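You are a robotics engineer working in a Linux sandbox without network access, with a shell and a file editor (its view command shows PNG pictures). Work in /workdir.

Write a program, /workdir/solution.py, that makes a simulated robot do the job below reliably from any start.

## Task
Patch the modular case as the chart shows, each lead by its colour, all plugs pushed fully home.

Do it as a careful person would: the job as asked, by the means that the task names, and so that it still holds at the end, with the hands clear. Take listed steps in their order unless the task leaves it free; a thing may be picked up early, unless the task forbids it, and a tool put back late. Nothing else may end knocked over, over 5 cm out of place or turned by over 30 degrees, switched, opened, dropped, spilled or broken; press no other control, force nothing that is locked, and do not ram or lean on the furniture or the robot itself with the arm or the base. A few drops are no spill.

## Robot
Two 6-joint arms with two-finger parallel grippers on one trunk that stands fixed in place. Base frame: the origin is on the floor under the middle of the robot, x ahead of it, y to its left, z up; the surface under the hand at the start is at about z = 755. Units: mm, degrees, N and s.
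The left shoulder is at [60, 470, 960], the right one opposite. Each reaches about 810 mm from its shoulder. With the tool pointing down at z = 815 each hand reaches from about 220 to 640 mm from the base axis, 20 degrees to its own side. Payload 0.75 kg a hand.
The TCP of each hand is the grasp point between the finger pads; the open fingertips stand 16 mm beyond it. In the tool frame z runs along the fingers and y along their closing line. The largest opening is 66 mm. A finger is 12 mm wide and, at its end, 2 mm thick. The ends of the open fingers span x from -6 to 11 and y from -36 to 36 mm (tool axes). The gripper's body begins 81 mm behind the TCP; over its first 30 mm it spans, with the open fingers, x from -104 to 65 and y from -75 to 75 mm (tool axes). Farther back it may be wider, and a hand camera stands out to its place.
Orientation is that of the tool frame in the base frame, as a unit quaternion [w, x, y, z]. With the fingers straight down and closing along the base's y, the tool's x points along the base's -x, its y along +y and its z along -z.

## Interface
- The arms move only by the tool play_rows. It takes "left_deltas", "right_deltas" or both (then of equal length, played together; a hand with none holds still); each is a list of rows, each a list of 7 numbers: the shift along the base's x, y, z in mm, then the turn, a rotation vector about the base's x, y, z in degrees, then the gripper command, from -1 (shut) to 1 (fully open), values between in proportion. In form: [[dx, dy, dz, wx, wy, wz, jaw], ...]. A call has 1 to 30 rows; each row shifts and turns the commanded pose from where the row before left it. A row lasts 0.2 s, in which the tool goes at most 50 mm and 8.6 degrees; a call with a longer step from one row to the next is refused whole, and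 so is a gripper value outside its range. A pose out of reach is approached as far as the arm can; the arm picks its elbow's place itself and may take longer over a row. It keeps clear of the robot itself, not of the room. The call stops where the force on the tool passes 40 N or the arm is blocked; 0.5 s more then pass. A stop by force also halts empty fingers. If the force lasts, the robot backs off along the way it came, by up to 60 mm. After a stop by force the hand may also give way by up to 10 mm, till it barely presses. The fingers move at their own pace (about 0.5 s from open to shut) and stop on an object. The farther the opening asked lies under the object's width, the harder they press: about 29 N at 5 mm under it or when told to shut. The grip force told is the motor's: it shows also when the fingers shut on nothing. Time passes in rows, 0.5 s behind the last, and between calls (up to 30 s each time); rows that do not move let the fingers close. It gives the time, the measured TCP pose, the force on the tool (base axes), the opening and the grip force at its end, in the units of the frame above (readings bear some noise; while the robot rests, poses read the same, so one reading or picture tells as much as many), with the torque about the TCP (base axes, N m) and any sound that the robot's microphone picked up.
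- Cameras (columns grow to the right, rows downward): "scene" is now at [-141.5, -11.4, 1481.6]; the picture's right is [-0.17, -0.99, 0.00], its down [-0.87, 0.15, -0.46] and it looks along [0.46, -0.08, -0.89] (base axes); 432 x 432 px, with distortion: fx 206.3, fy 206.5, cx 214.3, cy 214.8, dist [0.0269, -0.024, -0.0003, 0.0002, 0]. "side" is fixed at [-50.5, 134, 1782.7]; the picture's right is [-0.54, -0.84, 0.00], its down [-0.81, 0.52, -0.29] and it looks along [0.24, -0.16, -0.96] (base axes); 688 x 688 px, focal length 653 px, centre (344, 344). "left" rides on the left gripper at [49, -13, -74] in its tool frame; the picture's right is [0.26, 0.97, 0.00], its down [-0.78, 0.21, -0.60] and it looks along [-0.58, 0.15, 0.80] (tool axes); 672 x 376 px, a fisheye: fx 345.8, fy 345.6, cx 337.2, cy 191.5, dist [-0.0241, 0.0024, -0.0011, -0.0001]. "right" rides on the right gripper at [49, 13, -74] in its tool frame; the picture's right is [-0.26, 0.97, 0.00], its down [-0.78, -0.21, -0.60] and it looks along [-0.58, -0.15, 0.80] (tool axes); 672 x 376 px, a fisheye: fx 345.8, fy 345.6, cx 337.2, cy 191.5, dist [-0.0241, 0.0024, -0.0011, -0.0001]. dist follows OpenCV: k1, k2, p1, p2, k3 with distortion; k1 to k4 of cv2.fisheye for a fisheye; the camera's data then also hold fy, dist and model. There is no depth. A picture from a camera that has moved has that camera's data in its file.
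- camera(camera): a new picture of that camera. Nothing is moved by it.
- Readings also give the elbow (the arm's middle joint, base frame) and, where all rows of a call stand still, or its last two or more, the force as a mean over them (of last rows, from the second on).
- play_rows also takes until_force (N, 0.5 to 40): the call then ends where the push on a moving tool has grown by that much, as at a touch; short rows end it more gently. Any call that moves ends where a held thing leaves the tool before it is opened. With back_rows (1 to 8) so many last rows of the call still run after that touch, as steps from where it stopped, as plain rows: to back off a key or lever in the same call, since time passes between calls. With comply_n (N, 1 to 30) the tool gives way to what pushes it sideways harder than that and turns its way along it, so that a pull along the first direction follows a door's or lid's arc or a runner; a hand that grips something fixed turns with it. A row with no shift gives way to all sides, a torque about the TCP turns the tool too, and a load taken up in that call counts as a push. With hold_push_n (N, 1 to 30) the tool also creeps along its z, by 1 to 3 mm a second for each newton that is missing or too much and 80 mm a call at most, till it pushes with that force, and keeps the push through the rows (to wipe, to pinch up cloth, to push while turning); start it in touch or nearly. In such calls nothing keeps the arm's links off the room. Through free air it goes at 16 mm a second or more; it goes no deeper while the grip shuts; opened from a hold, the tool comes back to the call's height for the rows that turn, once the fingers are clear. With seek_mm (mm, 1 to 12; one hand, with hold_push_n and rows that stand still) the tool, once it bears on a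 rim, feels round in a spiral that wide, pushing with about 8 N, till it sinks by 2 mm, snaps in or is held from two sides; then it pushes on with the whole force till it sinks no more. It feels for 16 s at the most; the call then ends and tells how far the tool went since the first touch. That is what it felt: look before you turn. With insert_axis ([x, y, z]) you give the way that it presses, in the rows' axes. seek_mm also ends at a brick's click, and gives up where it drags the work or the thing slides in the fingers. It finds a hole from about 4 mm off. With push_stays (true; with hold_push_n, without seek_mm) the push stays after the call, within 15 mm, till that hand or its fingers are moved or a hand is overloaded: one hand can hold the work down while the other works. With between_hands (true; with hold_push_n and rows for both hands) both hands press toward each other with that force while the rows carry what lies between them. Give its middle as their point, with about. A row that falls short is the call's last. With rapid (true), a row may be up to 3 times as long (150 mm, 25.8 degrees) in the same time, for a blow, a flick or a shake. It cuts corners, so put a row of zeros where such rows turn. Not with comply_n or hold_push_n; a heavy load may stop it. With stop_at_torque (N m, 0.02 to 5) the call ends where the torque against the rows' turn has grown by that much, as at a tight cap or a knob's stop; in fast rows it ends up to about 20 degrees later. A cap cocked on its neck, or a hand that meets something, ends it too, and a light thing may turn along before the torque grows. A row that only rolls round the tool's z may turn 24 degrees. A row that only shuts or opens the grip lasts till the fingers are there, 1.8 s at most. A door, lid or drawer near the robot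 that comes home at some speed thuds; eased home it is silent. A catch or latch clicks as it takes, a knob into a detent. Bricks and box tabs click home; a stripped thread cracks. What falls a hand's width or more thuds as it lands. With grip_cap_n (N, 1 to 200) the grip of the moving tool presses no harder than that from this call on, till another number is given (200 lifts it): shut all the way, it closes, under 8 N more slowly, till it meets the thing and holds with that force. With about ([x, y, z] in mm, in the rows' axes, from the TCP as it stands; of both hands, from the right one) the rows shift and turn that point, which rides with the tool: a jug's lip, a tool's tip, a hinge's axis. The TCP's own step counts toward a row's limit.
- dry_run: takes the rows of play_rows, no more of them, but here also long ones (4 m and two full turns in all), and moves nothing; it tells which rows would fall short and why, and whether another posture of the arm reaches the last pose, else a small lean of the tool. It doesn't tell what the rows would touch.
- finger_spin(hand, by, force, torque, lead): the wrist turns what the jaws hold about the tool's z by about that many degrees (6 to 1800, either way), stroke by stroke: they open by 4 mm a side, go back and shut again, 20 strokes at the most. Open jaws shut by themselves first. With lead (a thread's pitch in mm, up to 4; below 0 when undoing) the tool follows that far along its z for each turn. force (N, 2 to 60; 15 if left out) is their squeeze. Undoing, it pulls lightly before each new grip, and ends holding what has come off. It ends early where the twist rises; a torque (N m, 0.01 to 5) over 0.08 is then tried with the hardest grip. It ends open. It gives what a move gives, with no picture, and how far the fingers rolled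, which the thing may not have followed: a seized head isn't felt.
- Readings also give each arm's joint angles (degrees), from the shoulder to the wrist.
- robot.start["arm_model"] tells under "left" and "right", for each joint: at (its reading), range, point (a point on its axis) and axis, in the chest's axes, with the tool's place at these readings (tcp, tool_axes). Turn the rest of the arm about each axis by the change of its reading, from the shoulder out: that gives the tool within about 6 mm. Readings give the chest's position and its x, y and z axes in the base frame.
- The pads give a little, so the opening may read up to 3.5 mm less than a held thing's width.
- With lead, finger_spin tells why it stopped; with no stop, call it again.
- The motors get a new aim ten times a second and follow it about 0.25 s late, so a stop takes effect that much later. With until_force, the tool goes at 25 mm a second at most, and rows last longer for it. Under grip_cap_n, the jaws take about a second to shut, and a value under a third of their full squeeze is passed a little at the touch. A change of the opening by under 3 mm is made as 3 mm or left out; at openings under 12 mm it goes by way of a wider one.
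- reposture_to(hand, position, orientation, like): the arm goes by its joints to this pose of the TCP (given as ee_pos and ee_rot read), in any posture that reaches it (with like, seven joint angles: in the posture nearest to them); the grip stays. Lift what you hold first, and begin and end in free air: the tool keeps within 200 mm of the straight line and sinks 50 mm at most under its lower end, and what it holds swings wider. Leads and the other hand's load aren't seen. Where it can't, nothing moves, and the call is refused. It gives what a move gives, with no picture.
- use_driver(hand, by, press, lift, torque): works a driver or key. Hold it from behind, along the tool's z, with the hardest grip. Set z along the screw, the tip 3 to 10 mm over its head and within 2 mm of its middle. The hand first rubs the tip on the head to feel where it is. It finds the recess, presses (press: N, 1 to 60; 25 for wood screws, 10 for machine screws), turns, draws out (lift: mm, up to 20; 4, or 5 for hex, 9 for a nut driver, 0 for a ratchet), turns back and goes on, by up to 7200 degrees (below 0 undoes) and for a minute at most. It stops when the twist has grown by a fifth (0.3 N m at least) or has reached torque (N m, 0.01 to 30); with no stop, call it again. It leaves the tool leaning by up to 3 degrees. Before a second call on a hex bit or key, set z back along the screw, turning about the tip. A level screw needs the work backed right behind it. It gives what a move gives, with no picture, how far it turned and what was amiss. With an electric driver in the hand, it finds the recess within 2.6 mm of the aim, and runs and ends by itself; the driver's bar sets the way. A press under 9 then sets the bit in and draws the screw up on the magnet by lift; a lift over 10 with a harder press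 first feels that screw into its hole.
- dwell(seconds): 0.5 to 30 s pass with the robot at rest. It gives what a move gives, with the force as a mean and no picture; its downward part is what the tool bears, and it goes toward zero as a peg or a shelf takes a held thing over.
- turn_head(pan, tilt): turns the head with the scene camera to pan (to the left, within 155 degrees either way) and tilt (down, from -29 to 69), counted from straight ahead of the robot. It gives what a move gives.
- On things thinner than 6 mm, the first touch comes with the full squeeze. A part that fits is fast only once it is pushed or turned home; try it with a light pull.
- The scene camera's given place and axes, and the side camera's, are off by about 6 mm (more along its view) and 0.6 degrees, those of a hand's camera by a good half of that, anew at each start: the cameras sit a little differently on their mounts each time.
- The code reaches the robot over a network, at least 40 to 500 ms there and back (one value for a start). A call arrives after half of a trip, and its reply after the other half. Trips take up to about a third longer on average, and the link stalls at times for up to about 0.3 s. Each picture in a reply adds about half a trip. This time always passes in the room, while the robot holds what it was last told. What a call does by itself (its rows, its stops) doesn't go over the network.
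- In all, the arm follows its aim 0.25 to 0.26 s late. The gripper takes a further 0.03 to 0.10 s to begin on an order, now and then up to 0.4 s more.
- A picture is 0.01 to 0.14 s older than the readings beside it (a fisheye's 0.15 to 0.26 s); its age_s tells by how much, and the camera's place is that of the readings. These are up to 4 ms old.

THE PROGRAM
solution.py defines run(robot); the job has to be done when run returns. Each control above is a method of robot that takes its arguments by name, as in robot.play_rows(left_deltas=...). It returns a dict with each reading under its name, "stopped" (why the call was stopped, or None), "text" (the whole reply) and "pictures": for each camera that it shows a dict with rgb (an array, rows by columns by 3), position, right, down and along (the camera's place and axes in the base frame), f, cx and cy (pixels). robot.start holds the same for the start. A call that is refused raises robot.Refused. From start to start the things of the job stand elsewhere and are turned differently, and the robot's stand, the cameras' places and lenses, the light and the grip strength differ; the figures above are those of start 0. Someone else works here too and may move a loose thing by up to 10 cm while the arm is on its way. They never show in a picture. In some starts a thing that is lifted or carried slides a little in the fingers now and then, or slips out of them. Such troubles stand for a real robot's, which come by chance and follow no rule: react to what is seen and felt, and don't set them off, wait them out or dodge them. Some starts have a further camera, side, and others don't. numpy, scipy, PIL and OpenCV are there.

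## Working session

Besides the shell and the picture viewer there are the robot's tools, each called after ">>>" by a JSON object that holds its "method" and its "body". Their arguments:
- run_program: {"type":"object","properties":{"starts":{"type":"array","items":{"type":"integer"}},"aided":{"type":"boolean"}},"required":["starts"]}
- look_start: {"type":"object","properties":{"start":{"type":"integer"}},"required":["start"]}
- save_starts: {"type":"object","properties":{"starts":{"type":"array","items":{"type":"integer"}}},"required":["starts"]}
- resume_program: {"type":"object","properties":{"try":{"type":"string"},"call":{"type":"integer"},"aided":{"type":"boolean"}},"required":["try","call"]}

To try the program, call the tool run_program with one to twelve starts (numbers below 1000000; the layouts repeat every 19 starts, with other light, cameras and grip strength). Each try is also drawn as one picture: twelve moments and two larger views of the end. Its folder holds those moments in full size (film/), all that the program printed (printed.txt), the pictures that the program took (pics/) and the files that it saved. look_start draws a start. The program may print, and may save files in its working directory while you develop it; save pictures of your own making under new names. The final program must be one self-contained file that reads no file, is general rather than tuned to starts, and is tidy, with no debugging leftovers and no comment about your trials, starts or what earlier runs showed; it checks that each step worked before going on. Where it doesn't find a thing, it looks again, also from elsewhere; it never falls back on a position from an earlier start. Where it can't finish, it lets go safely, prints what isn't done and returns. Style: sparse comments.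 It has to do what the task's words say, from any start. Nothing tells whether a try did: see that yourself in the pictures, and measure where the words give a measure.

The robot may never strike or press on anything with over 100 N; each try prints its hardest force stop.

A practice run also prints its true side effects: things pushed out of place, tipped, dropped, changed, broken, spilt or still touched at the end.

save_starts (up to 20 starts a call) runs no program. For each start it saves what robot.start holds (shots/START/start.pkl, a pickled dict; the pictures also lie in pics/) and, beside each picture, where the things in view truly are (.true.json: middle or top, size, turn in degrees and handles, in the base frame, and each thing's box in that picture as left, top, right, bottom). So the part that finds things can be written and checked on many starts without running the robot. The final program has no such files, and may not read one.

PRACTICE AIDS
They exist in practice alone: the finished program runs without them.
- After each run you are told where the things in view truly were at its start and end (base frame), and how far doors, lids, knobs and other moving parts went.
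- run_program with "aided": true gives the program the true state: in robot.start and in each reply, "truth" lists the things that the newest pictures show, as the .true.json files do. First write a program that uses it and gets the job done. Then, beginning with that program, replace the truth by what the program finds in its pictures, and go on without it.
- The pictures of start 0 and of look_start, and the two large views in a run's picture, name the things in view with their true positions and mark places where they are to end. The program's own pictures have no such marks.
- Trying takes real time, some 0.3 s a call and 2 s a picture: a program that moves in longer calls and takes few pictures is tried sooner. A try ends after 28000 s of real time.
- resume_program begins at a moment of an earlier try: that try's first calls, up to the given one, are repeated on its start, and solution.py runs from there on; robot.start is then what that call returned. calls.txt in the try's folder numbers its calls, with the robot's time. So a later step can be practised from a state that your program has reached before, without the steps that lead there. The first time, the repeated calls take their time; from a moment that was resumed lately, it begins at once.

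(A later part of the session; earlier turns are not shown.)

```bash
cd /workdir && cat src/d_plug.py src/e_chart.py src/f_site.py; cat dev.py e19.py
```

```text
# Tints of the lead colours against the panel's mean, as (hue in degrees, strength).
PALETTE = {"red": (26, 0.85), "orange": (66, 0.6), "yellow": (90, 0.75), "green": (158, 0.42),
           "blue": (-119, 0.62), "purple": (-40, 0.5), "white": (-100, 0.06)}
BODY_RADIUS, BODY_END, PIN_RADIUS, PIN_END = 7.0, 15.0, 3.0, 45.0
FOUND = 0.43
SHADE = 0.25  # how far a hand's shadow can shift a tint
FINGER = np.array([[x * w, y, z] for x in (-1, 1) for w, y, z in ((4.5, 0, 17), (4.5, 2, 17), (28, 9, -54), (28, 34, -54))])


def hue(colour):
    return np.array([np.cos(np.radians(PALETTE[colour][0])), np.sin(np.radians(PALETTE[colour][0]))])


def colour_gap(tint, colour):
    strength = PALETTE[colour][1]
    return norm(tint - hue(colour) * np.clip(tint @ hue(colour), 0.7 * strength, 2.5 * strength))


def colour_named(tint):
    return min(PALETTE, key=lambda colour: colour_gap(tint, colour))


def finger_mask(view, sides=(-1, 1)):
    mask = np.zeros(view.rgb.shape[:2], np.uint8)
    for side in sides:
        corners = (FINGER + [0, view.width / 2, 0]) * [1, side, 1]
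        edges = np.linspace(corners[:, None], corners[None], 8).reshape(-1, 3)
        cv2.fillConvexPoly(mask, cv2.convexHull(np.int32(view.project(edges, view.arm.mount))), 1)
    return cv2.dilate(mask, np.ones((5, 5), np.uint8))


def features(view):
    """Per pixel: log brightness, two tints, and whether the fingers leave it free."""
    rgb = cv2.GaussianBlur(view.rgb.astype(np.float32), (0, 0), 0.7)
    free = 1 - finger_mask(view)
    free[[0, -1]] = free[:, [0, -1]] = 0
    return np.dstack([0.7 * np.log(rgb.mean(2) + 20), tints(rgb) - view.arm.cast, free]).astype(np.float32)


class Sight:
    """A view prepared for fitting plugs: its edges by direction and, if a colour is given, where that stands out."""

    def __init__(self, view, colour=None, fingers=(-1, 1)):
        rgb = view.rgb.astype(np.float32)
        image = np.dstack([np.log(rgb.mean(2) + 30), 0.8 * tints(rgb)]).astype(np.float32)
        y, x = np.mgrid[-5:6, -5:6]
        maps = []
        for a in np.arange(12) * np.pi / 12:
            across, along = x * np.cos(a) + y * np.sin(a), y * np.cos(a) - x * np.sin(a)
            kernel = across * np.exp(-(across / 0.9) ** 2 / 2 - (along / 2.2) ** 2 / 2)
            maps.append(np.linalg.norm(cv2.filter2D(image, -1, kernel / (kernel * across).sum()), axis=2))
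        maps = np.minimum(maps / (2 * cv2.GaussianBlur(np.max(maps, 0), (0, 0), 2.5) + 0.016), 1)
        self.free = 1 - finger_mask(view, fingers)
        self.free[[0, -1]] = self.free[:, [0, -1]] = 0
        self.sharp = np.concatenate(np.where(self.free, maps, 0.27) * 255).astype(np.uint8)
        self.wide = cv2.blur(cv2.dilate(self.sharp, np.ones((3, 3), np.uint8)), (3, 3))
        self.view, self.colour = view, colour
        if colour:
            direction = [1, 0, 0] if colour == "white" else [0, *hue(colour)]
            self.response = np.dstack([features(view)[..., :3] @ direction, self.free]).astype(np.float32)

    def score(self, outline, centres, axes, tolerance=0.0):
        """How well each of these plugs' outlines agrees with the picture, allowing for so many mm."""
        view, (points, tangents, weights), height = self.view, outline, len(self.free)
        centre, axis = centres.mean(0, keepdims=True), unit(axes.mean(0, keepdims=True))
        mean = view.project(placed(points, view.eye, centre, axis))[0]
        normals = unit(view.project(placed(points + 0.1 * tangents, view.eye, centre, axis))[0] - mean) @ [[0, 1], [-1, 0]]
        normals *= np.sign((normals * (mean - view.project(centre))).sum(1, keepdims=True))
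        pixels = view.project(placed(points, view.eye, centres, axes))
        layer = np.round(np.arctan2(normals[:, 1], normals[:, 0]) * 12 / np.pi) % 12
        stacked = np.stack([pixels[..., 0], np.clip(pixels[..., 1], 0, height - 1) + layer * height], -1)
        score = view.sample(stacked, self.sharp if tolerance < 0.5 else self.wide) @ weights / 255
        if not self.colour:
            return score
        body = points[:, 0] <= BODY_END
        band_px = max(1.5, min(tolerance, 3.5) * view.f[0] / norm(centre - view.eye))
        inner, outer = (view.sample((pixels + k * band_px * normals)[:, body], self.response) for k in (-1, 1))
        step, seen = inner[..., 0] - outer[..., 0], inner[..., 1] * outer[..., 1]
        return 0.65 * score + 0.35 * (seen * step / (np.abs(step) + 0.1) + (1 - seen) * 0.25).mean(1)

    def rate(self, plug):
        return float(self.score(plug.outline(self.view.eye), plug.centre[None], plug.axis[None])[0])


class Plug:
    """centre: the middle of the coloured body; axis: toward the pin's tip."""

    def __init__(self, centre, axis, score=0.0):
        self.centre, self.axis, self.score = np.array(centre, float), unit(axis), score

    @property
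    def tip(self):
        return self.centre + PIN_END * self.axis

    def moved(self, T):
        return Plug(apply(T, self.centre), T[:3, :3] @ self.axis, self.score)

    def tint(self, view):
        uv = view.project(self.centre + np.arange(-8, 13, 2)[:, None] * self.axis)
        return np.median(tints(view.sample(uv[None])[0].astype(float)), 0) - view.arm.cast

    def outline(self, eye, pin=True):
        """The edges that an eye sees, as points and tangents (along, toward the eye, across) with weights."""
        ahead = (eye - self.centre) @ self.axis
        arcs = [(-25, 2.7, (0, 40), 1), (-14.8, 6.5, (0, 20, 40, 60), 1), (15, 6.8, (7, 22, 37, 51, 66), 1.3)]
        if ahead < -25:
            arcs += [(-15.2, 4.1, (17, 50), 1), (-14.8, 6.5, (110, 130), 1)]
        if ahead > 25:
            arcs += [(15, 3, (25,), 1), (15, 6.8, (110, 130), 1)]
        rows = [(t, r * np.cos(a), r * np.sin(a), 0, -np.sin(a), np.cos(a), weight)
                for t, r, angles, weight in arcs for a in np.radians(angles)]
        rows += [(t, 0, 6.24 + 0.14 * t, 1, 0, 0.14, 0.7) for t in (-24, -22, -20, -18)]
        rows += [(t, 0, 6.9, 1, 0, 0, 0.5) for t in range(-12, 13, 4)]
        rows += [(t, 0, PIN_RADIUS, 1, 0, 0, 0.6) for t in np.linspace(25, 41, 6)]
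        middle = PIN_END - PIN_RADIUS
        end = unit([norm(np.cross(eye - self.centre, self.axis)), middle - ahead])
        rows += [(*([middle, 0] + out * end), across, *(-lean * end), 1, 2) for out, across, lean in ((2.9, 0.7, 0.2), (2.3, 2, 0.7))]
        rows = np.array([row for row in rows if pin or row[0] <= BODY_END])
        rows = np.r_[rows, rows * [1, 1, -1, 1, 1, -1, 1]]
        return rows[:, :3], rows[:, 3:6], rows[:, 6] / rows[:, 6].sum()


def placed(points, eye, centres, axes):
    """An outline's points for each of several plugs."""
    across = unit(np.cross(axes, eye - centres))
    return centres[:, None] + points @ np.stack([axes, np.cross(across, axes), across], 1)


def fit_plug(sights, guess, spread, pin=True, **effort):
    """The plug whose outline fits the sights best; spread: rows of one-sigma changes of centre and axis."""
    spread = np.array(spread, float)
    levers = np.hypot(np.linalg.norm(spread[:, :3], axis=1), 15 * np.linalg.norm(spread[:, 3:], axis=1))
    outlines = [guess.outline(sight.view.eye, pin) for sight in sights]

    def rate(z, tolerance):
        centres, axes = guess.centre + z @ spread[:, :3], unit(guess.axis + z @ spread[:, 3:])
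        return np.mean([sight.score(outline, centres, axes, tolerance) for sight, outline in zip(sights, outlines)], 0)

    score, z = search(rate, levers, **effort)
    return Plug(guess.centre + z @ spread[:, :3], guess.axis + z @ spread[:, 3:], score)


def lying_spread(plug, place, degrees):
    yaw = np.cross(UP, plug.axis) * np.radians(degrees)
    return [[place, 0, 0, 0, 0, 0], [0, place, 0, 0, 0, 0], [0, 0, 0.5, 0, 0, 0], [0, 0, 0, *yaw]]


def hanging_spread(plug, eye, across, depth, height, degrees):
    away = unit((plug.centre - eye) * [1, 1, 0])
    side, tip = np.cross(UP, away), np.radians(degrees)
    return [[*(side * across), 0, 0, 0], [*(unit(plug.centre - eye) * depth), 0, 0, 0], [0, 0, height, 0, 0, 0],
            [0, 0, 0, *(side * tip)], [0, 0, 0, *(away * tip)]]


def plug_template(yaw, step):
    reach = int(30 / step)
    x, y = np.mgrid[-reach:reach + 1, -reach:reach + 1] * -step
    t, s = x * np.cos(yaw) + y * np.sin(yaw), np.abs(y * np.cos(yaw) - x * np.sin(yaw))
    shape = s < np.interp(t, [-30, -25, -15.1, -15, 15, 15.1], [2, 2.7, 4.3, 7, 7, 0])
    around = (s < 14) & (np.abs(t) < 24) & ~shape
    return (shape / shape.sum() - around / around.sum()).astype(np.float32)


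def plug_guesses(sight, frame, reach, yaws, leeway):
    """Places in a frame's xy plane where the picture shows a plug-sized patch of the colour."""
    extent = (-reach - 25, reach + 25)
    sheet, yaws = Sheet(frame, extent, extent, 1.5), np.radians(yaws)
    response, free = np.moveaxis(sheet.render(sight.view, sight.response)[0], 2, 0).copy()
    maps = np.array([cv2.filter2D(response, -1, plug_template(yaw, sheet.step)) for yaw in yaws])
    for r, c, _ in peaks(maps.max(0) * (free > 0.5), 0.04, 13, 12):
        yaw = yaws[maps[:, round(r), round(c)].argmax()]
        guess = Plug(sheet.world([r, c]), frame[:3, :2] @ [np.cos(yaw), np.sin(yaw)])
        tint = guess.tint(sight.view)
        near = np.abs(apply(inv(frame), guess.centre)).max() < reach
        if near and colour_gap(tint, sight.colour) <= colour_gap(tint, colour_named(tint)) + leeway:
            yield guess


def lying_plugs(view, colour, level, centre, reach, leeway=0.0):
    """Plugs of a colour that lie on a level surface near a place, best first."""
    sight, plugs = Sight(view, colour), []
    frame = pose(np.eye(3), [*centre[:2], level + BODY_RADIUS])
    for guess in plug_guesses(sight, frame, reach, range(0, 360, 12), leeway):
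        ways = [Plug(guess.centre, way * guess.axis) for way in (1, -1)]
        plugs.append(best_of(fit_plug([sight], p, lying_spread(p, 2.5, 7), first=800, size=100, seeds=2, rounds=7) for p in ways))
    plugs = sorted((p for p in plugs if p.score > FOUND), key=lambda p: -p.score)
    return [p for i, p in enumerate(plugs) if all(norm(p.centre - other.centre) > 12 for other in plugs[:i])]


def hanging_plug(view, colour, centre, reach):
    sight, toward = Sight(view, colour), unit((view.eye - centre) * [1, 1, 0])
    frame = pose(np.array([UP, np.cross(toward, UP), toward]).T, centre)
    plugs = [fit_plug([sight], guess, hanging_spread(guess, view.eye, 2, 15, 3, 5), first=4000, size=150, seeds=3)
             for guess in plug_guesses(sight, frame, reach, range(156, 205, 8), SHADE)]
    return best_of(plug for plug in plugs if angle(plug.axis, -UP) < 18)


def standing_plug(view, colour, jack, depth):
    """The plug in a jack, looked for with its tip about so deep under the panel."""
    sight = Sight(view, None if colour == "white" else colour)
    guess, tip = Plug(jack + UP * (PIN_END - depth), -UP), np.radians(1.5)
    spread = [[0, 0, 6, 0, 0, 0], [0.6, 0, 0, 0, 0, 0], [0, 0.6, 0, 0, 0, 0], [-20 * tip, 0, 0, tip, 0, 0], [0, -20 * tip, 0, 0, tip, 0]]
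    return fit_plug([sight], guess, spread, pin=False, first=2000, size=150, seeds=3)


def best_of(plugs):
    return max(plugs, key=lambda p: p.score, default=Plug(np.zeros(3), -UP))


def held_guess(slant, x=1.0, z=13.0):
    return Plug([x, 0, z], [np.sin(np.radians(slant)), 0, np.cos(np.radians(slant))])


def slant_of(plug):
    """The angle of a held plug from the fingers' direction, toward the camera."""
    return float(np.degrees(np.arctan2(plug.axis[0], plug.axis[2])))


def held_sight(view):
    """What a hand's camera sees between its fingers, in tool axes."""
    own = copy.copy(view)
    own.T = view.arm.mount
    return Sight(own, fingers=(-view.arm.sign,))


def held_plug(sights, guess, place=5.0, degrees=10.0):
    """The plug between the fingers, in tool axes."""
    guess = Plug(guess.centre * [1, 0, 1], guess.axis * [1, 0, 1])
    pitch = np.cross([0, 1, 0], guess.axis) * np.radians(degrees)
    spread = [[place, 0, 0, 0, 0, 0], [0, 0, place, 0, 0, 0], [0, 0.5, 0, 0, 0, 0], [0, 0, 0, *pitch], [0, 0, 0, 0, 0.015, 0]]
    return fit_plug(sights, guess, spread, first=10000, size=200, seeds=4, rounds=10)


# The chart's frame: origin amid its two rows of dots, x up the sheet, y to the left, z toward the reader.
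DOTS = {(row, col): np.array([47.0 * (row - 0.5), 47.5 * (3.5 - col), 0]) for row, col in JACKS}
DOT_RADIUS = 9.2
CHART_BEHIND_CASE = pose(turn([0, -68, 0]), [138, 0, 54])
CHART_HALF_WIDTH, CHART_TOP = 212.0, 180.0


def fit_chart(sights, case):
    guess = case @ CHART_BEHIND_CASE
    dots = np.array(list(DOTS.values()))
    sights = sorted(sights, key=lambda s: -s[0].sample(s[0].project(apply(guess, dots))[None], s[1])[..., 3].sum())
    sights = [s for arm in {s[0].arm for s in sights} for s in [s for s in sights if s[0].arm is arm][:3]]
    around = np.radians(np.arange(22.5, 360, 45))
    ring = np.stack([np.cos(around), np.sin(around), 0 * around], 1)
    spread = np.array([6, 12, 9, 2.3, 1.2, 0.9])

    def rate(z, tolerance):
        steps, band_mm = z * spread, np.clip(tolerance, 1.2, 5)
        rims = [(dots[:, None] + ring * (DOT_RADIUS + k * band_mm)).reshape(-1, 3) for k in (-1, 1)]
        rims = [apply(guess, rim @ turn(steps[:, 3:]).transpose(0, 2, 1) + steps[:, None, :3]) for rim in rims]
        scores = []
        for view, image in sights:
            inner, outer = (view.sample(view.project(rim), image) for rim in rims)
            strong, seen = np.linalg.norm((inner - outer)[..., :3], axis=-1), inner[..., 3] * outer[..., 3]
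            scores.append((seen * strong / (strong + 0.2)).sum(1) / (seen.sum(1) + 10))
        return np.mean(scores, 0)

    step = search(rate, spread * [1, 1, 0.5, 0.5, 0.3, 1], first=2500, size=120, seeds=2, rounds=10)[1] * spread
    return guess @ pose(turn(step[3:]), step[:3])


def read_chart(views, case):
    """The chart's frame, and the jacks whose dots bear each colour."""
    sights = [(view, features(view)) for view in views]
    chart = fit_chart(sights, case)

    def median_look(points):
        looks = np.concatenate([view.sample(view.project(apply(chart, points))[None], image)[0] for view, image in sights])
        looks = looks[looks[:, 3] > 0.99]
        return np.median(looks[:, :3], 0) if len(looks) >= len(points) else np.full(3, np.nan)

    disc = np.array([[x, y, 0] for x in range(-6, 7, 2) for y in range(-6, 7, 2) if np.hypot(x, y) < 7])
    paper = {key: median_look(dot + np.array([[x, y, 0] for x in (0, 8, 14) for y in (-17, -14, 14, 17)]))
             for key, dot in DOTS.items()}
    cast = np.nanmean(list(paper.values()), 0)[1:]
    marked = {}
    for key, dot in DOTS.items():
        look = median_look(dot + disc)
        if np.isfinite(look + paper[key]).all():
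            colour = colour_named(look[1:] - cast)
            if colour != "white" or look[0] > paper[key][0] - 0.25:
                marked.setdefault(colour, []).append(key)
    return chart, marked


DESK_HEIGHT = 755.0
PLATFORM_EDGE, PLATFORM_TOP, PLATFORM_UNDERSIDE = 177.0, 833.0, 773.0


def box_points(x, y, z, step=12):
    axes = [np.linspace(low, high, max(2, int((high - low) / step) + 1)) for low, high in (x, y, z)]
    points = np.stack(np.meshgrid(*axes), -1).reshape(-1, 3)
    return points[((points == points.min(0)) | (points == points.max(0))).any(1)]


def box_distance(points, x, y, z):
    low, high = np.array([x, y, z]).T
    over = np.maximum(low - points, points - high)
    return np.linalg.norm(np.maximum(over, 0), axis=1) + np.minimum(over.max(1), 0)


HAND_BODY = np.r_[box_points((-29, 21), (-75, 75), (-145, -81)), box_points((-104, -45), (-25, 25), (-150, -105)),
                  box_points((-38, 38), (-38, 38), (-240, -145), 25)]
CAMERA_BODY = box_points((-15, 16), (-14, 14), (-14, 13))
FINGER_BODY = np.linspace(FINGER[[0, 1, 4, 5]], FINGER[[2, 3, 6, 7]], 9).reshape(-1, 3)


def hand_points(arm, T, opening):
    finger = FINGER_BODY + [0, opening / 2, 0]
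    return apply(T, np.r_[finger, finger * [1, -1, 1], CAMERA_BODY + arm.mount[:3, 3], HAND_BODY])


class Site:
    """What stands around the hands: desk, platform, case, chart and the plugs already seated."""

    def __init__(self, panel):
        self.panel, self.chart = panel, panel.T @ CHART_BEHIND_CASE
        self.seated = {}

    @property
    def desk(self):
        return self.panel.T[2, 3] - CASE_HEIGHT

    def at(self, x, y, z):
        return apply(self.panel.T, [x, y, z])

    def local(self, point):
        return apply(inv(self.panel.T), point)

    def level_at(self, point):
        """The height of the surface under a point."""
        x, y, _ = self.local(point)
        if point[0] < PLATFORM_EDGE + 10:
            return PLATFORM_TOP
        return self.panel.T[2, 3] if PANEL_X[0] < x < PANEL_X[1] and abs(y) < PANEL_Y else self.desk

    def clearance(self, points, but=None):
        """Distance of the points from everything but the surface that they work on."""
        local = self.local(points)
        gaps = [box_distance(points, (-400, PLATFORM_EDGE), (-700, 700), (PLATFORM_UNDERSIDE, PLATFORM_TOP)),
                box_distance(local, (PANEL_X[0], PANEL_X[1] + 10), (-PANEL_Y, PANEL_Y), (-CASE_HEIGHT, 3)),
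                box_distance(apply(inv(self.chart), points), (-130, CHART_TOP), (-CHART_HALF_WIDTH, CHART_HALF_WIDTH), (-40, 0)),
                points[:, 2] - self.desk]
        gaps = [g[2 * len(FINGER_BODY):] for g in gaps] + [g[:2 * len(FINGER_BODY)] + 12 for g in gaps]
        for key in self.seated.keys() - {but}:
            off = local - JACKS[key]
            gaps.append(np.hypot(np.hypot(off[:, 0], off[:, 1]), np.maximum(off[:, 2] - 42, 0)) - BODY_RADIUS + 6)
        return min(g.min() for g in gaps)

    def merit(self, arm, T, opening, but=None):
        """How much room there is at a pose, for the hand and in the joints; below 0 if there is none."""
        q = arm.chain.posture(T)
        if q is None:
            return -100.0
        return min(self.clearance(hand_points(arm, T, opening), but), (590 - arm.chain.stretch(T)) * 0.6,
                   q[4] - 8, 165 - abs(q[5]), 20)


import pickle,time
np.set_printoptions(precision=1,suppress=True,linewidth=200)
LOG=[]; CALLS=[]; DEV=dict(truth=None,verbose=True)
class Spy:
    def __init__(s,robot): s._r=robot; s.start=robot.start; s.Refused=robot.Refused; s.n=0; s.t=0; DEV['truth']=robot.start.get('truth'); DEV['spy']=s
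    def __getattr__(s,name):
        if name=='dry_run': return lambda **kw: (setattr(s,'n',s.n+1), s._r.dry_run(**kw))[1]
        def call(**kw):
            L=getattr(s._r,name)(**kw); s.n+=1; s.t=L.get('time',s.t)
            CALLS.append((s.n,name,kw,{k:v for k,v in L.items() if k not in('pictures','truth')}))
            if name=='camera':
                DEV['truth']=L.get('truth'); DEV['shot']=L['pictures'][kw['camera']]
            else:
                extra=[l[:230] for l in L['text'].split('\n') if not l.startswith(('time','left_','right_','chest','head','left joints','right joints','stops so far'))]
                if extra: print(f'   >>#{s.n}',extra)
            return L
        return call
_move,_look,_jaws=Rig.move,Rig.look,Rig.jaws
def move(s,goals,*a,**k):
    r=_move(s,goals,*a,**k)
    if DEV['verbose']:
        for arm,T in goals.items(): print(f"#{s.robot.n} t={s.robot.t} {arm.side[0]} {arm.T[:3,3]} miss={gap(arm.T,T)} F={arm.force} w={arm.width} q={arm.q.round().astype(int)}")
    return r
def note(cam,v,rig,**kw):
    sh=dict(DEV['shot']); sh['jpg']=cv2.imencode('.jpg',sh.pop('rgb')[...,::-1],[cv2.IMWRITE_JPEG_QUALITY,98,cv2.IMWRITE_JPEG_SAMPLING_FACTOR,cv2.IMWRITE_JPEG_SAMPLING_FACTOR_444])[1]
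    import traceback; who=[f.name for f in traceback.extract_stack()[:-2]][-3:]
    LOG.append(dict(cam=cam,name='/'.join(who),shot=sh,T=v.T.copy(),T0=v.T.copy(),call=rig.robot.n,time=rig.robot.t,truth=DEV['truth'],arms={a.side:dict(T=a.T,q=a.q,bias=a.bias,mount=a.mount,width=a.width,opening=a.opening,cast=getattr(a,'cast',None)) for a in rig.arms},**kw))
    if 0: print(f'   pic {len(LOG)-1} {cam} {who[-1]}')
def look(s,arm):
    v=_look(s,arm); note(arm.side,v,s); return v
def fmt(p): return f'[{p.score:.2f} c={p.centre} ax={p.axis.round(2).tolist()}]'
def vs_truth(p,colour):
    P=true_plugs(colour)
    if not P: return ''
    c,d,tilt=min(P,key=lambda k:norm(k[0]-p.centre)); return f'| T z={c[2]:.0f} err={p.centre+10*p.axis-c} tilt {angle(p.axis,-UP):.1f}/{tilt}'+('' if d is None else f' dir {angle(d,p.axis):.1f}')
class Pk(pickle.Pickler):
    def persistent_id(s,o):
        if isinstance(o,type) and globals().get(o.__name__) is o and o.__module__==Job.__module__: return o.__name__
        if isinstance(o,Spy): return 'spy'
class Upk(pickle.Unpickler):
    def persistent_load(s,n): return DEV['spy'] if n=='spy' else globals()[n]
def checkpoint(j):
    keep=j.sights; j.sights={a:[] for a in keep}
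    with open(f'ck_{j.rig.robot.n}.pkl','wb') as f: Pk(f).dump(j)
    j.sights=keep
def jnote(s,what,*a):
    head=f'#{s.rig.robot.n} t={s.rig.robot.t:.0f} p{len(LOG)-1} {what}'
    if what=='state':
        DEV['setbacks']=DEV.get('setbacks',0)
        if s.rig.robot.t>DEV.get('limit',1750): raise RuntimeError('dev time limit')
        DEV['colour']=a[0]; checkpoint(s); print(head,a[0],[x.side[0] for x in s.held],[k for k,c in s.site.seated.items() if c==a[0]])
    elif what=='held':
        arm,p,alone,n,own=a; colour=DEV['colour']; w=p.moved(arm.T); LOG[-1]['plug']=(w.centre,w.axis); LOG[-1]['colour']=colour; LOG[-1]['inhand']=(p.centre,p.axis)
        print(head,arm.side[0],f'{p.score:.2f} n{n} slant {slant_of(p):.1f} c={p.centre} tip={p.tip} (own {own:.2f} alone {alone.score:.2f} {slant_of(alone):.1f} {norm(alone.tip-p.tip):.1f}) w={arm.width}',vs_truth(w,colour))
    elif what in('hanging','near','there','lying','standing'):
        arm,colour,p=a[:3]; LOG[-1]['plug']=(p.centre,p.axis); LOG[-1]['colour']=colour; print(head,fmt(p),vs_truth(p,colour),*a[3:])
    elif what=='done':
        v=s.rig.picture('scene'); note('scene',v,s.rig)
        print(head,a[0],[(t['name'].split()[0],[round(x) for x in apply(inv(s.panel.T),t['centre'])],round(t['top_z']-806)) for t in DEV['truth'] or [] if t['name'].endswith('modular lead') and t['name'].split()[0] in s.site.seated.values()],[[round(x) for x in t['centre']-s.panel.jack(min(JACKS,key=lambda k:norm(s.panel.jack(k)-t['centre'])))*[1,1,0]] for t in DEV['truth'] or [] if t['name']==a[0]+' modular plug'])
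    elif what=='review': print(head,' '.join(f'{"FB"[k[0]]}{k[1]}:{v[0]:.2f}/{v[1]:.0f}' for k,v in a[0].items()))
    else: print(head,*a)
Job.note=jnote
def jaws(s,arm,o):
    _jaws(s,arm,o)
    if DEV['verbose']: print(f'#{s.robot.n} jaws {arm.side[0]} {o} -> {arm.width}')
Rig.move,Rig.look,Rig.jaws=move,look,jaws
def snap(rig,cam):
    v=View(rig.robot.camera(camera=cam)['pictures'][cam]); note(cam,v,rig); return v
def dump():
    pickle.dump(LOG,open('log.pkl','wb'))
def true_plugs(name):
    P=[t for t in DEV['truth'] or [] if t['name']==name+' modular plug']; L=[t for t in DEV['truth'] or [] if t['name']==name+' modular lead']
    out=[]
    for t in P:
        c=np.array(t['centre']); d=None
        if L:
            rear=min(np.array(L[0]['corners']),key=lambda k:abs(norm(k-c)-33))
            if abs(norm(rear-c)-33)<3: d=unit(c-rear)
        out.append((c,d,t['tilt']))
    return out
def tr(name): print('   T',name,[(c,None if d is None else d.round(2).tolist(),t) for c,d,t in true_plugs(name)])
_follow=Rig.follow; STEPS=[]
def follow(s,paths,*a,**k):
    pre={arm:(arm.q.copy(),arm.heading.copy(),arm.aim.copy(),arm.chain.inverse(p[-1],arm.q+arm.bias)-arm.bias) for arm,p in paths.items()}
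    try: return _follow(s,paths,*a,**k)
    finally:
        for arm,(q,h,aim,goal) in pre.items(): STEPS.append(dict(n=s.robot.n,side=arm.side,q0=q,h0=h,aim0=aim,goal=goal,q1=arm.q.copy(),h1=arm.heading.copy(),free=k.get('free',True),rows=len(paths[arm]),F=arm.force))
Rig.follow=follow
class Tee:
    def __init__(s): s.f=open('out.txt','w')
    def write(s,t): s.f.write(t); s.f.flush()
    def flush(s): pass
RESUME=None
def run(robot):
    import sys,traceback
    t0=time.time(); DEV['verbose']=False; spy=Spy(robot); old=sys.stdout; sys.stdout=Tee(); end='ok'
    try:
        if RESUME and robot.start['time']>1:
            for path in RESUME:
                j=Upk(open(path,'rb')).load()
                if abs(j.rig.reply['time']-robot.start['time'])<1.5: break
            spy.n=int(path.split('_')[-1][:-4]); j.rig.resting=False
        else: j=Job(spy)
        main(j)
    except Setback as e: end=f'SETBACK {e}'
    except Exception: end=traceback.format_exc()[-600:]
    finally: print(end); sys.stdout=old; dump(); pickle.dump(STEPS,open('steps.pkl','wb')); pickle.dump(CALLS,open('calls.pkl','wb')); print(end,'sim',spy.t,'wall',round(time.time()-t0))
# fault injection: opens a hand at chosen moments
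FAULTS={}
def drop(j,arm,why):
    print(f'#{j.rig.robot.n} FAULT {why} {j.colour} {arm.side}'); j.rig.jaws(arm,22); j.rig.jaws(arm,0); raise Setback('the held thing left the tool')
def due(j,when):
    if FAULTS.get(j.colour)==when: del FAULTS[j.colour]; return True
_pivot,_await,_insert,_enter,_hang=Job.pivot,Job.await_hanging,Job.insert,Job.enter,Job.hang
def pivot(j,arm):
    if due(j,'lifted'): drop(j,arm,'lifted')
    _pivot(j,arm)
    if due(j,'pivoted'): drop(j,arm,'pivoted')
def awaith(j,taker,centre):
    if due(j,'hung'): drop(j,j.rig.other(taker),'hung')
    return _await(j,taker,centre)
def insert(j,arm,key):
    if len(j.held)==2 and due(j,'met'): drop(j,arm,'met')
    if len(j.held)==1 and due(j,'waiting'): drop(j,arm,'waiting')
    _insert(j,arm,key)
def enter(j,arm,key,az):
    if len(j.held)==2 and due(j,'over1'): drop(j,arm,'over1')
    if len(j.held)==1 and due(j,'over2'): drop(j,arm,'over2')
    return _enter(j,arm,key,az)
Job.pivot,Job.await_hanging,Job.insert,Job.enter=pivot,awaith,insert,enter
PLANS=[dict(red='lifted',white='met',purple='pivoted'),dict(red='over1',green='waiting'),dict(white='hung',blue='over2'),dict(red='pivoted',green='over2',orange='over1'),dict(red='waiting',orange='hung'),{},{},{}]
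def main(j):
    j.attempt(j.prepare,3); k=[i for i,(x,y) in enumerate(WHERE) if norm(j.panel.T[:2,3]-[x,y])<24]
    FAULTS.update(PLANS[k[0]] if k else {}); print('PLAN',FAULTS,j.panel.T[:3,3]); DEV['limit']=1900
    for step in (j.patch_all,j.review,j.patch_all): j.attempt(step)
    print('UNDONE',j.undone())
WHERE=[(309,-50),(357,0),(407,0),(357,-50),(457,-50)]
```

```bash
cd /workdir && ls runs | tail -30; ls runs/024_start32; grep -n "push\|neck\|standing\|heard\|>>" runs/024_start32/out.txt | sed -n 1,50p | cut -c1-220
```

```text
017_start10
018_start10
019_start10
020_start0
020_start12
020_start3
020_start7
020_start8
021_start8
022_start0
022_start107
022_start27
022_start3
022_start48
022_start7
023_start20
023_start23
023_start26
023_start30
023_start33
023_start35
023_start36
023_start46
024_start21
024_start22
024_start24
024_start28
024_start29
024_start32
024_start45
calls.pkl
calls.txt
ck_112.pkl
ck_153.pkl
ck_206.pkl
ck_222.pkl
ck_253.pkl
ck_283.pkl
ck_318.pkl
ck_335.pkl
ck_367.pkl
ck_409.pkl
ck_459.pkl
ck_475.pkl
ck_509.pkl
ck_555.pkl
ck_591.pkl
ck_607.pkl
ck_636.pkl
ck_65.pkl
ck_673.pkl
ck_702.pkl
ck_726.pkl
ck_743.pkl
ck_775.pkl
ck_81.pkl
ck_817.pkl
film
film.png
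log.pkl
out.txt
pics
printed.txt
solution.py
steps.pkl
27:#126 t=181 p34 push 8 2 [-0.8 -0.5 -9.8] [-2.5 -2.3  4.2] 
28:#127 t=182 p34 push 13 2 [  0.5   1.9 -12. ] [0.7 0.9 7.2] 
31:#130 t=186 p35 push 15 5 [ -0.2  -0.  -17.6] [ 5.2  8.2 10.5] 
32:#131 t=187 p35 push 21 5 [ -0.1   0.3 -18.8] [-3.6 -3.8 13.5] 
33:#132 t=188 p35 push 22 8 [ -0.    0.1 -19.7] [-1.6 -2.7 16.2] 
34:#133 t=189 p35 push 23 11 [  1.    1.6 -20.6] [-1.4 -5.  19.9] 
35:#134 t=190 p35 push 21 0 [  0.5   1.4 -20.6] [-3.2 -6.8  1.8] 
37:#138 t=194 p36 standing [0.68 c=[366.7 -41.9 830.5] ax=[-0.0, -0.01, -1.0]] | T z=822 err=[ 1.7  3.  -1.5] tilt 0.7/1 dir 0.7 [  0.5   0.5 -20.5]
38:#141 t=198 p36 neck 6.0 [ 1.3  1.1 -0.4 -0.2  0.1 -0.2]
39:#142 t=199 p36 push 21 8 [  1.8   1.7 -18. ] [ 2.6  5.5 21.9] 
40:#143 t=200 p36 push 21 11 [  1.9   1.8 -18. ] [ 5.   5.5 24. ] 
41:#144 t=202 p36 push 21 14 [  0.5  -0.1 -21.6] [ 4.1  5.3 23.1] 
42:#145 t=203 p36 push 25 14 [  0.    0.1 -24.4] [ 2.6  0.6 23.2] 
43:   >>#146 ['heard: snap']
44:#146 t=204 p36 push 27 14 [  0.1   0.2 -28.1] [ 5.5  6.4 24.1] heard: snap
45:#147 t=205 p36 push 28 0 [  0.2   0.4 -28.2] [-5.  -7.3  4. ] heard: snap
47:#151 t=209 p37 standing [0.66 c=[366.6 -42.1 819.4] ax=[-0.03, -0.02, -1.0]] | T z=812 err=[ 1.3  2.6 -2.6] tilt 2.2/0 dir 3.5 [ -0.9  -0.2 -31.7]
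56:#172 t=234 p40 push 9 2 [ -0.3   0.7 -10.2] [2.1 0.1 5.5] 
57:#173 t=236 p40 push 13 2 [ -0.4   0.5 -12.5] [ 6.1 -5.   9.1] 
60:#176 t=239 p41 push 16 5 [  0.1  -0.  -16.2] [ 3.7 -2.9 10.1] 
61:#177 t=240 p41 push 19 5 [ -0.1  -0.1 -18.1] [-3.6  5.  10.3] 
62:#178 t=241 p41 push 21 8 [  0.7  -0.6 -20.2] [ 0.2  0.8 16.9] 
63:#179 t=242 p41 push 23 8 [  0.9  -1.  -21.3] [ 1.6  0.5 18. ] 
64:#180 t=243 p41 push 24 11 [  0.5  -0.5 -21.6] [-2.2  7.3 17.4] 
65:#181 t=244 p41 push 22 0 [  0.3  -0.2 -21.6] [0.3 1.1 2.5] 
67:#185 t=248 p42 standing [0.63 c=[362.5  36.3 829.4] ax=[-0.0, -0.0, -1.0]] | T z=822 err=[ 1.4  1.3 -2.6] tilt 0.3/1 [  0.2  -0.6 -21.7]
68:#189 t=254 p42 neck 6.0 [ 1.6 -0.9  0.5 -0.1 -0.2  0.1]
69:#190 t=255 p42 push 21 8 [  2.1  -2.1 -19.4] [ 3.3 -6.1 17.3] 
70:#191 t=256 p42 push 22 11 [  1.9  -1.9 -19.5] [ 0.7  0.  18. ] 
71:#192 t=257 p42 push 23 14 [  1.9  -1.9 -19.6] [ 3.1 -5.2 22. ] 
72:#193 t=258 p42 push 23 17 [  1.7  -1.3 -20. ] [ 3.4 -3.4 23.7] 
73:#194 t=259 p42 push 23 20 [  1.7  -1.2 -20.1] [ 4.6 -6.3 27.9] 
74:#195 t=260 p42 push 23 23 [  1.7  -1.4 -21.5] [ 5.9 -9.6 31.7] 
75:#196 t=262 p42 push 25 26 [  0.8  -0.4 -25.4] [  6.5 -10.7  34.4] 
76:#197 t=263 p42 push 28 26 [  0.6   0.1 -26.5] [-0.4 -1.7 32.6] 
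77:   >>#198 ['stopped in row 2 (left hand): the force on the tool passed its limit at 40 N (the readings are from after the stop); the commanded pose is now the measured one']
79:#202 t=268 p43 standing [0.65 c=[362.6  36.5 822.3] ax=[-0.01, -0.0, -1.0]] | T z=815 err=[ 0.5  1.5 -2.7] tilt 0.5/1 [  0.2  -0.5 -28.7]
102:#267 t=359 p59 push 8 2 [  0.4   0.3 -10.3] [-2.3 -2.5  3.8] 
103:#268 t=360 p59 push 13 2 [  0.5   0.4 -12.8] [-1.2 -0.1  8.3] 
106:#271 t=363 p60 push 16 5 [  0.3   0.2 -17.6] [2.3 3.9 9.7] 
107:#272 t=364 p60 push 21 5 [  0.5   0.2 -19.1] [ 2.2  2.7 15.8] 
108:#273 t=366 p60 push 22 8 [  1.1   0.8 -19.9] [-2.4 -2.1 19. ] 
109:#274 t=367 p60 push 23 11 [  0.8   0.3 -22.9] [-0.3  0.5 17.4] 
110:#275 t=368 p60 push 26 11 [  0.7   0.5 -27. ] [ 2.3  4.9 19.2] 
111:   >>#276 ['heard: snap']
112:#276 t=369 p60 push 30 11 [  0.2  -0.1 -29. ] [-3.1 -4.  18.1] heard: snap
113:#277 t=370 p60 push 29 0 [  0.2   0.  -29.2] [-3.9 -6.9  4.3] heard: snap
115:#281 t=374 p61 standing [0.51 c=[368.2 -82.7 821.6] ax=[0.01, 0.01, -1.0]] | T z=813 err=[ 1.3  3.4 -1.4] tilt 0.6/1 dir 2.3 [  0.4   0.6 -29.5]
124:#298 t=395 p64 push 10 2 [ -0.9   0.4 -10.4] [-3.   4.5  5.9] 
125:#299 t=396 p64 push 13 2 [ -0.6  -0.  -11.8] [-0.5 -1.5  8. ] 
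```

```bash
cd /workdir && cat t38.py o.sh sh.py cl.py; cat src/b_panel.py | sed -n 1,60p
```

```text
import re,glob
for f in sorted(glob.glob('runs/02[234]_start*/out.txt')):
    s=open(f).read(); print(f[5:18],'snaps',len(re.findall(r">>#\d+ \['heard: snap",s)),'other',set(re.findall(r"heard: ([^'\n]*)'",s))-{'snap'})
#!/bin/bash
# o.sh RUN [grep pattern]
sed 's/\[ */[/g; s/  */ /g' runs/$1/out.txt | grep -E "${2:-.}" | cut -c1-${3:-200}
from tl import *
L=loadlog(sys.argv[1])
idx=eval(sys.argv[2]); cols=int(sys.argv[3]) if len(sys.argv)>3 else 3; sc=float(sys.argv[4]) if len(sys.argv)>4 else 1
ims=[]
for i in idx:
    if i>=len(L): continue
    e=L[i]; v=viewof(e); im=v.rgb[...,::-1].copy()
    for pts in e.get('draw',[]):
        for p in v.project(pts,e['T0'] if e.get('raw') else None): cv2.circle(im,tuple(int(round(x*16)) for x in p),12,(0,255,0),-1,cv2.LINE_AA,4)
    if 'plug' in e: v.T=e['T0']; drawplug(im,v,Plug(*e['plug']))
    if e['cam'] in('left','right'): im=cv2.rotate(im,cv2.ROTATE_180)
    else: im=cv2.resize(im,(376,376),interpolation=cv2.INTER_AREA) if len(sys.argv)<=5 else im
    cv2.putText(im,f"{i} {e['cam']} {e['name'].split('/')[-1]}",(5,18),0,.6,(0,255,255),2); ims.append(im)
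cv2.imwrite('v/a.png',mont(ims,cols,sc)); print(len(L))
import pickle,sys,numpy as np
C=pickle.load(open(f'runs/{sys.argv[1]}/calls.pkl','rb')); a,b=int(sys.argv[2]),int(sys.argv[3])
for n,name,kw,r in C:
    if a<=n<=b and name!='camera':
        for s in ('left','right'):
            if s+'_deltas' in kw: print(n,round(r['time'],1),s[0],len(kw[s+'_deltas']),r[s+'_ee_pos'],r[s+'_ft_force'],r[s+'_gripper_width'])


# The case's frame: origin mid-panel between the jack rows, x to the back, y to the left.
JACKS = {(row, col): np.array([42.0 * row - 21, 140 - 40.0 * col, 0]) for row in (0, 1) for col in range(8)}
PANEL_X, PANEL_Y, CASE_HEIGHT = (-45.0, 77.0), 175.0, 51.0


def ring_template(step):
    n = int(round(10 / step))
    r = np.hypot(*np.mgrid[-n:n + 1, -n:n + 1]) * step
    shade = np.interp(r, [3.0, 3.9, 4.8, 7.3, 8.3], [0.05, 0.5, 0.2, 0.2, 1.0])
    return cv2.GaussianBlur(shade.astype(np.float32), (0, 0), 0.5 / step)


def grey(rgb):
    return cv2.cvtColor(rgb, cv2.COLOR_RGB2GRAY).astype(np.float32)


def find_rings(view, sheet, floor):
    rgb, seen = sheet.render(view)
    ring = ring_template(sheet.step)
    half = len(ring) // 2
    score = cv2.matchTemplate(grey(rgb), ring, cv2.TM_CCOEFF_NORMED)
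    score *= cv2.erode(seen.astype(np.uint8), np.ones_like(ring, np.uint8))[half:-half, half:-half]
    found = peaks(score, floor, half, 60)
    return sheet.world(found[:, :2] + half), found[:, 2]


def band(image, fine, coarse):
    return cv2.GaussianBlur(image, (0, 0), fine) - cv2.GaussianBlur(image, (0, 0), coarse)


def find_case(view, height):
    """The case's frame from a far view (a bright panel with two rows of dark jacks), and the fit's score."""
    step = 2.0
    model = Sheet(np.eye(4), (-64, 60), (-184, 184), step)
    xy = model.world(np.stack(np.indices(model.shape), -1))[..., :2]
    drawn = (xy[..., 0] > PANEL_X[0]) & (np.abs(xy[..., 1]) < 160)
    for jack in JACKS.values():
        drawn &= np.linalg.norm(xy - jack[:2], axis=-1) > 7.8
    drawn = band(drawn.astype(np.float32), 1.5, 8)
    image = np.log(grey(view.rgb) + 30)
    best = (0.0, None)
    for yaw in np.arange(-30, 30.1, 1.5):
        sheet = Sheet(pose(turn(UP * yaw), [0, 0, height]), (50, 850), (-750, 750), step)
        score = cv2.matchTemplate(band(sheet.render(view, image)[0], 0.7, 8), drawn, cv2.TM_CCOEFF_NORMED)
        for r, c, s in peaks(score, best[0], 9, 1):
            best = (s, pose(sheet.T[:3, :3], sheet.world(model.cell([0, 0]) + [r, c])))
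    return best


def tints(rgb):
    r, g, b = np.moveaxis(np.log(rgb + 20.0), -1, 0)
    return np.stack([r - g, (r + g) / 2 - b], -1)


class Panel:
    """The case's front panel, used as a target from which cameras take their true pose."""

    def __init__(self, T, far_view):
```

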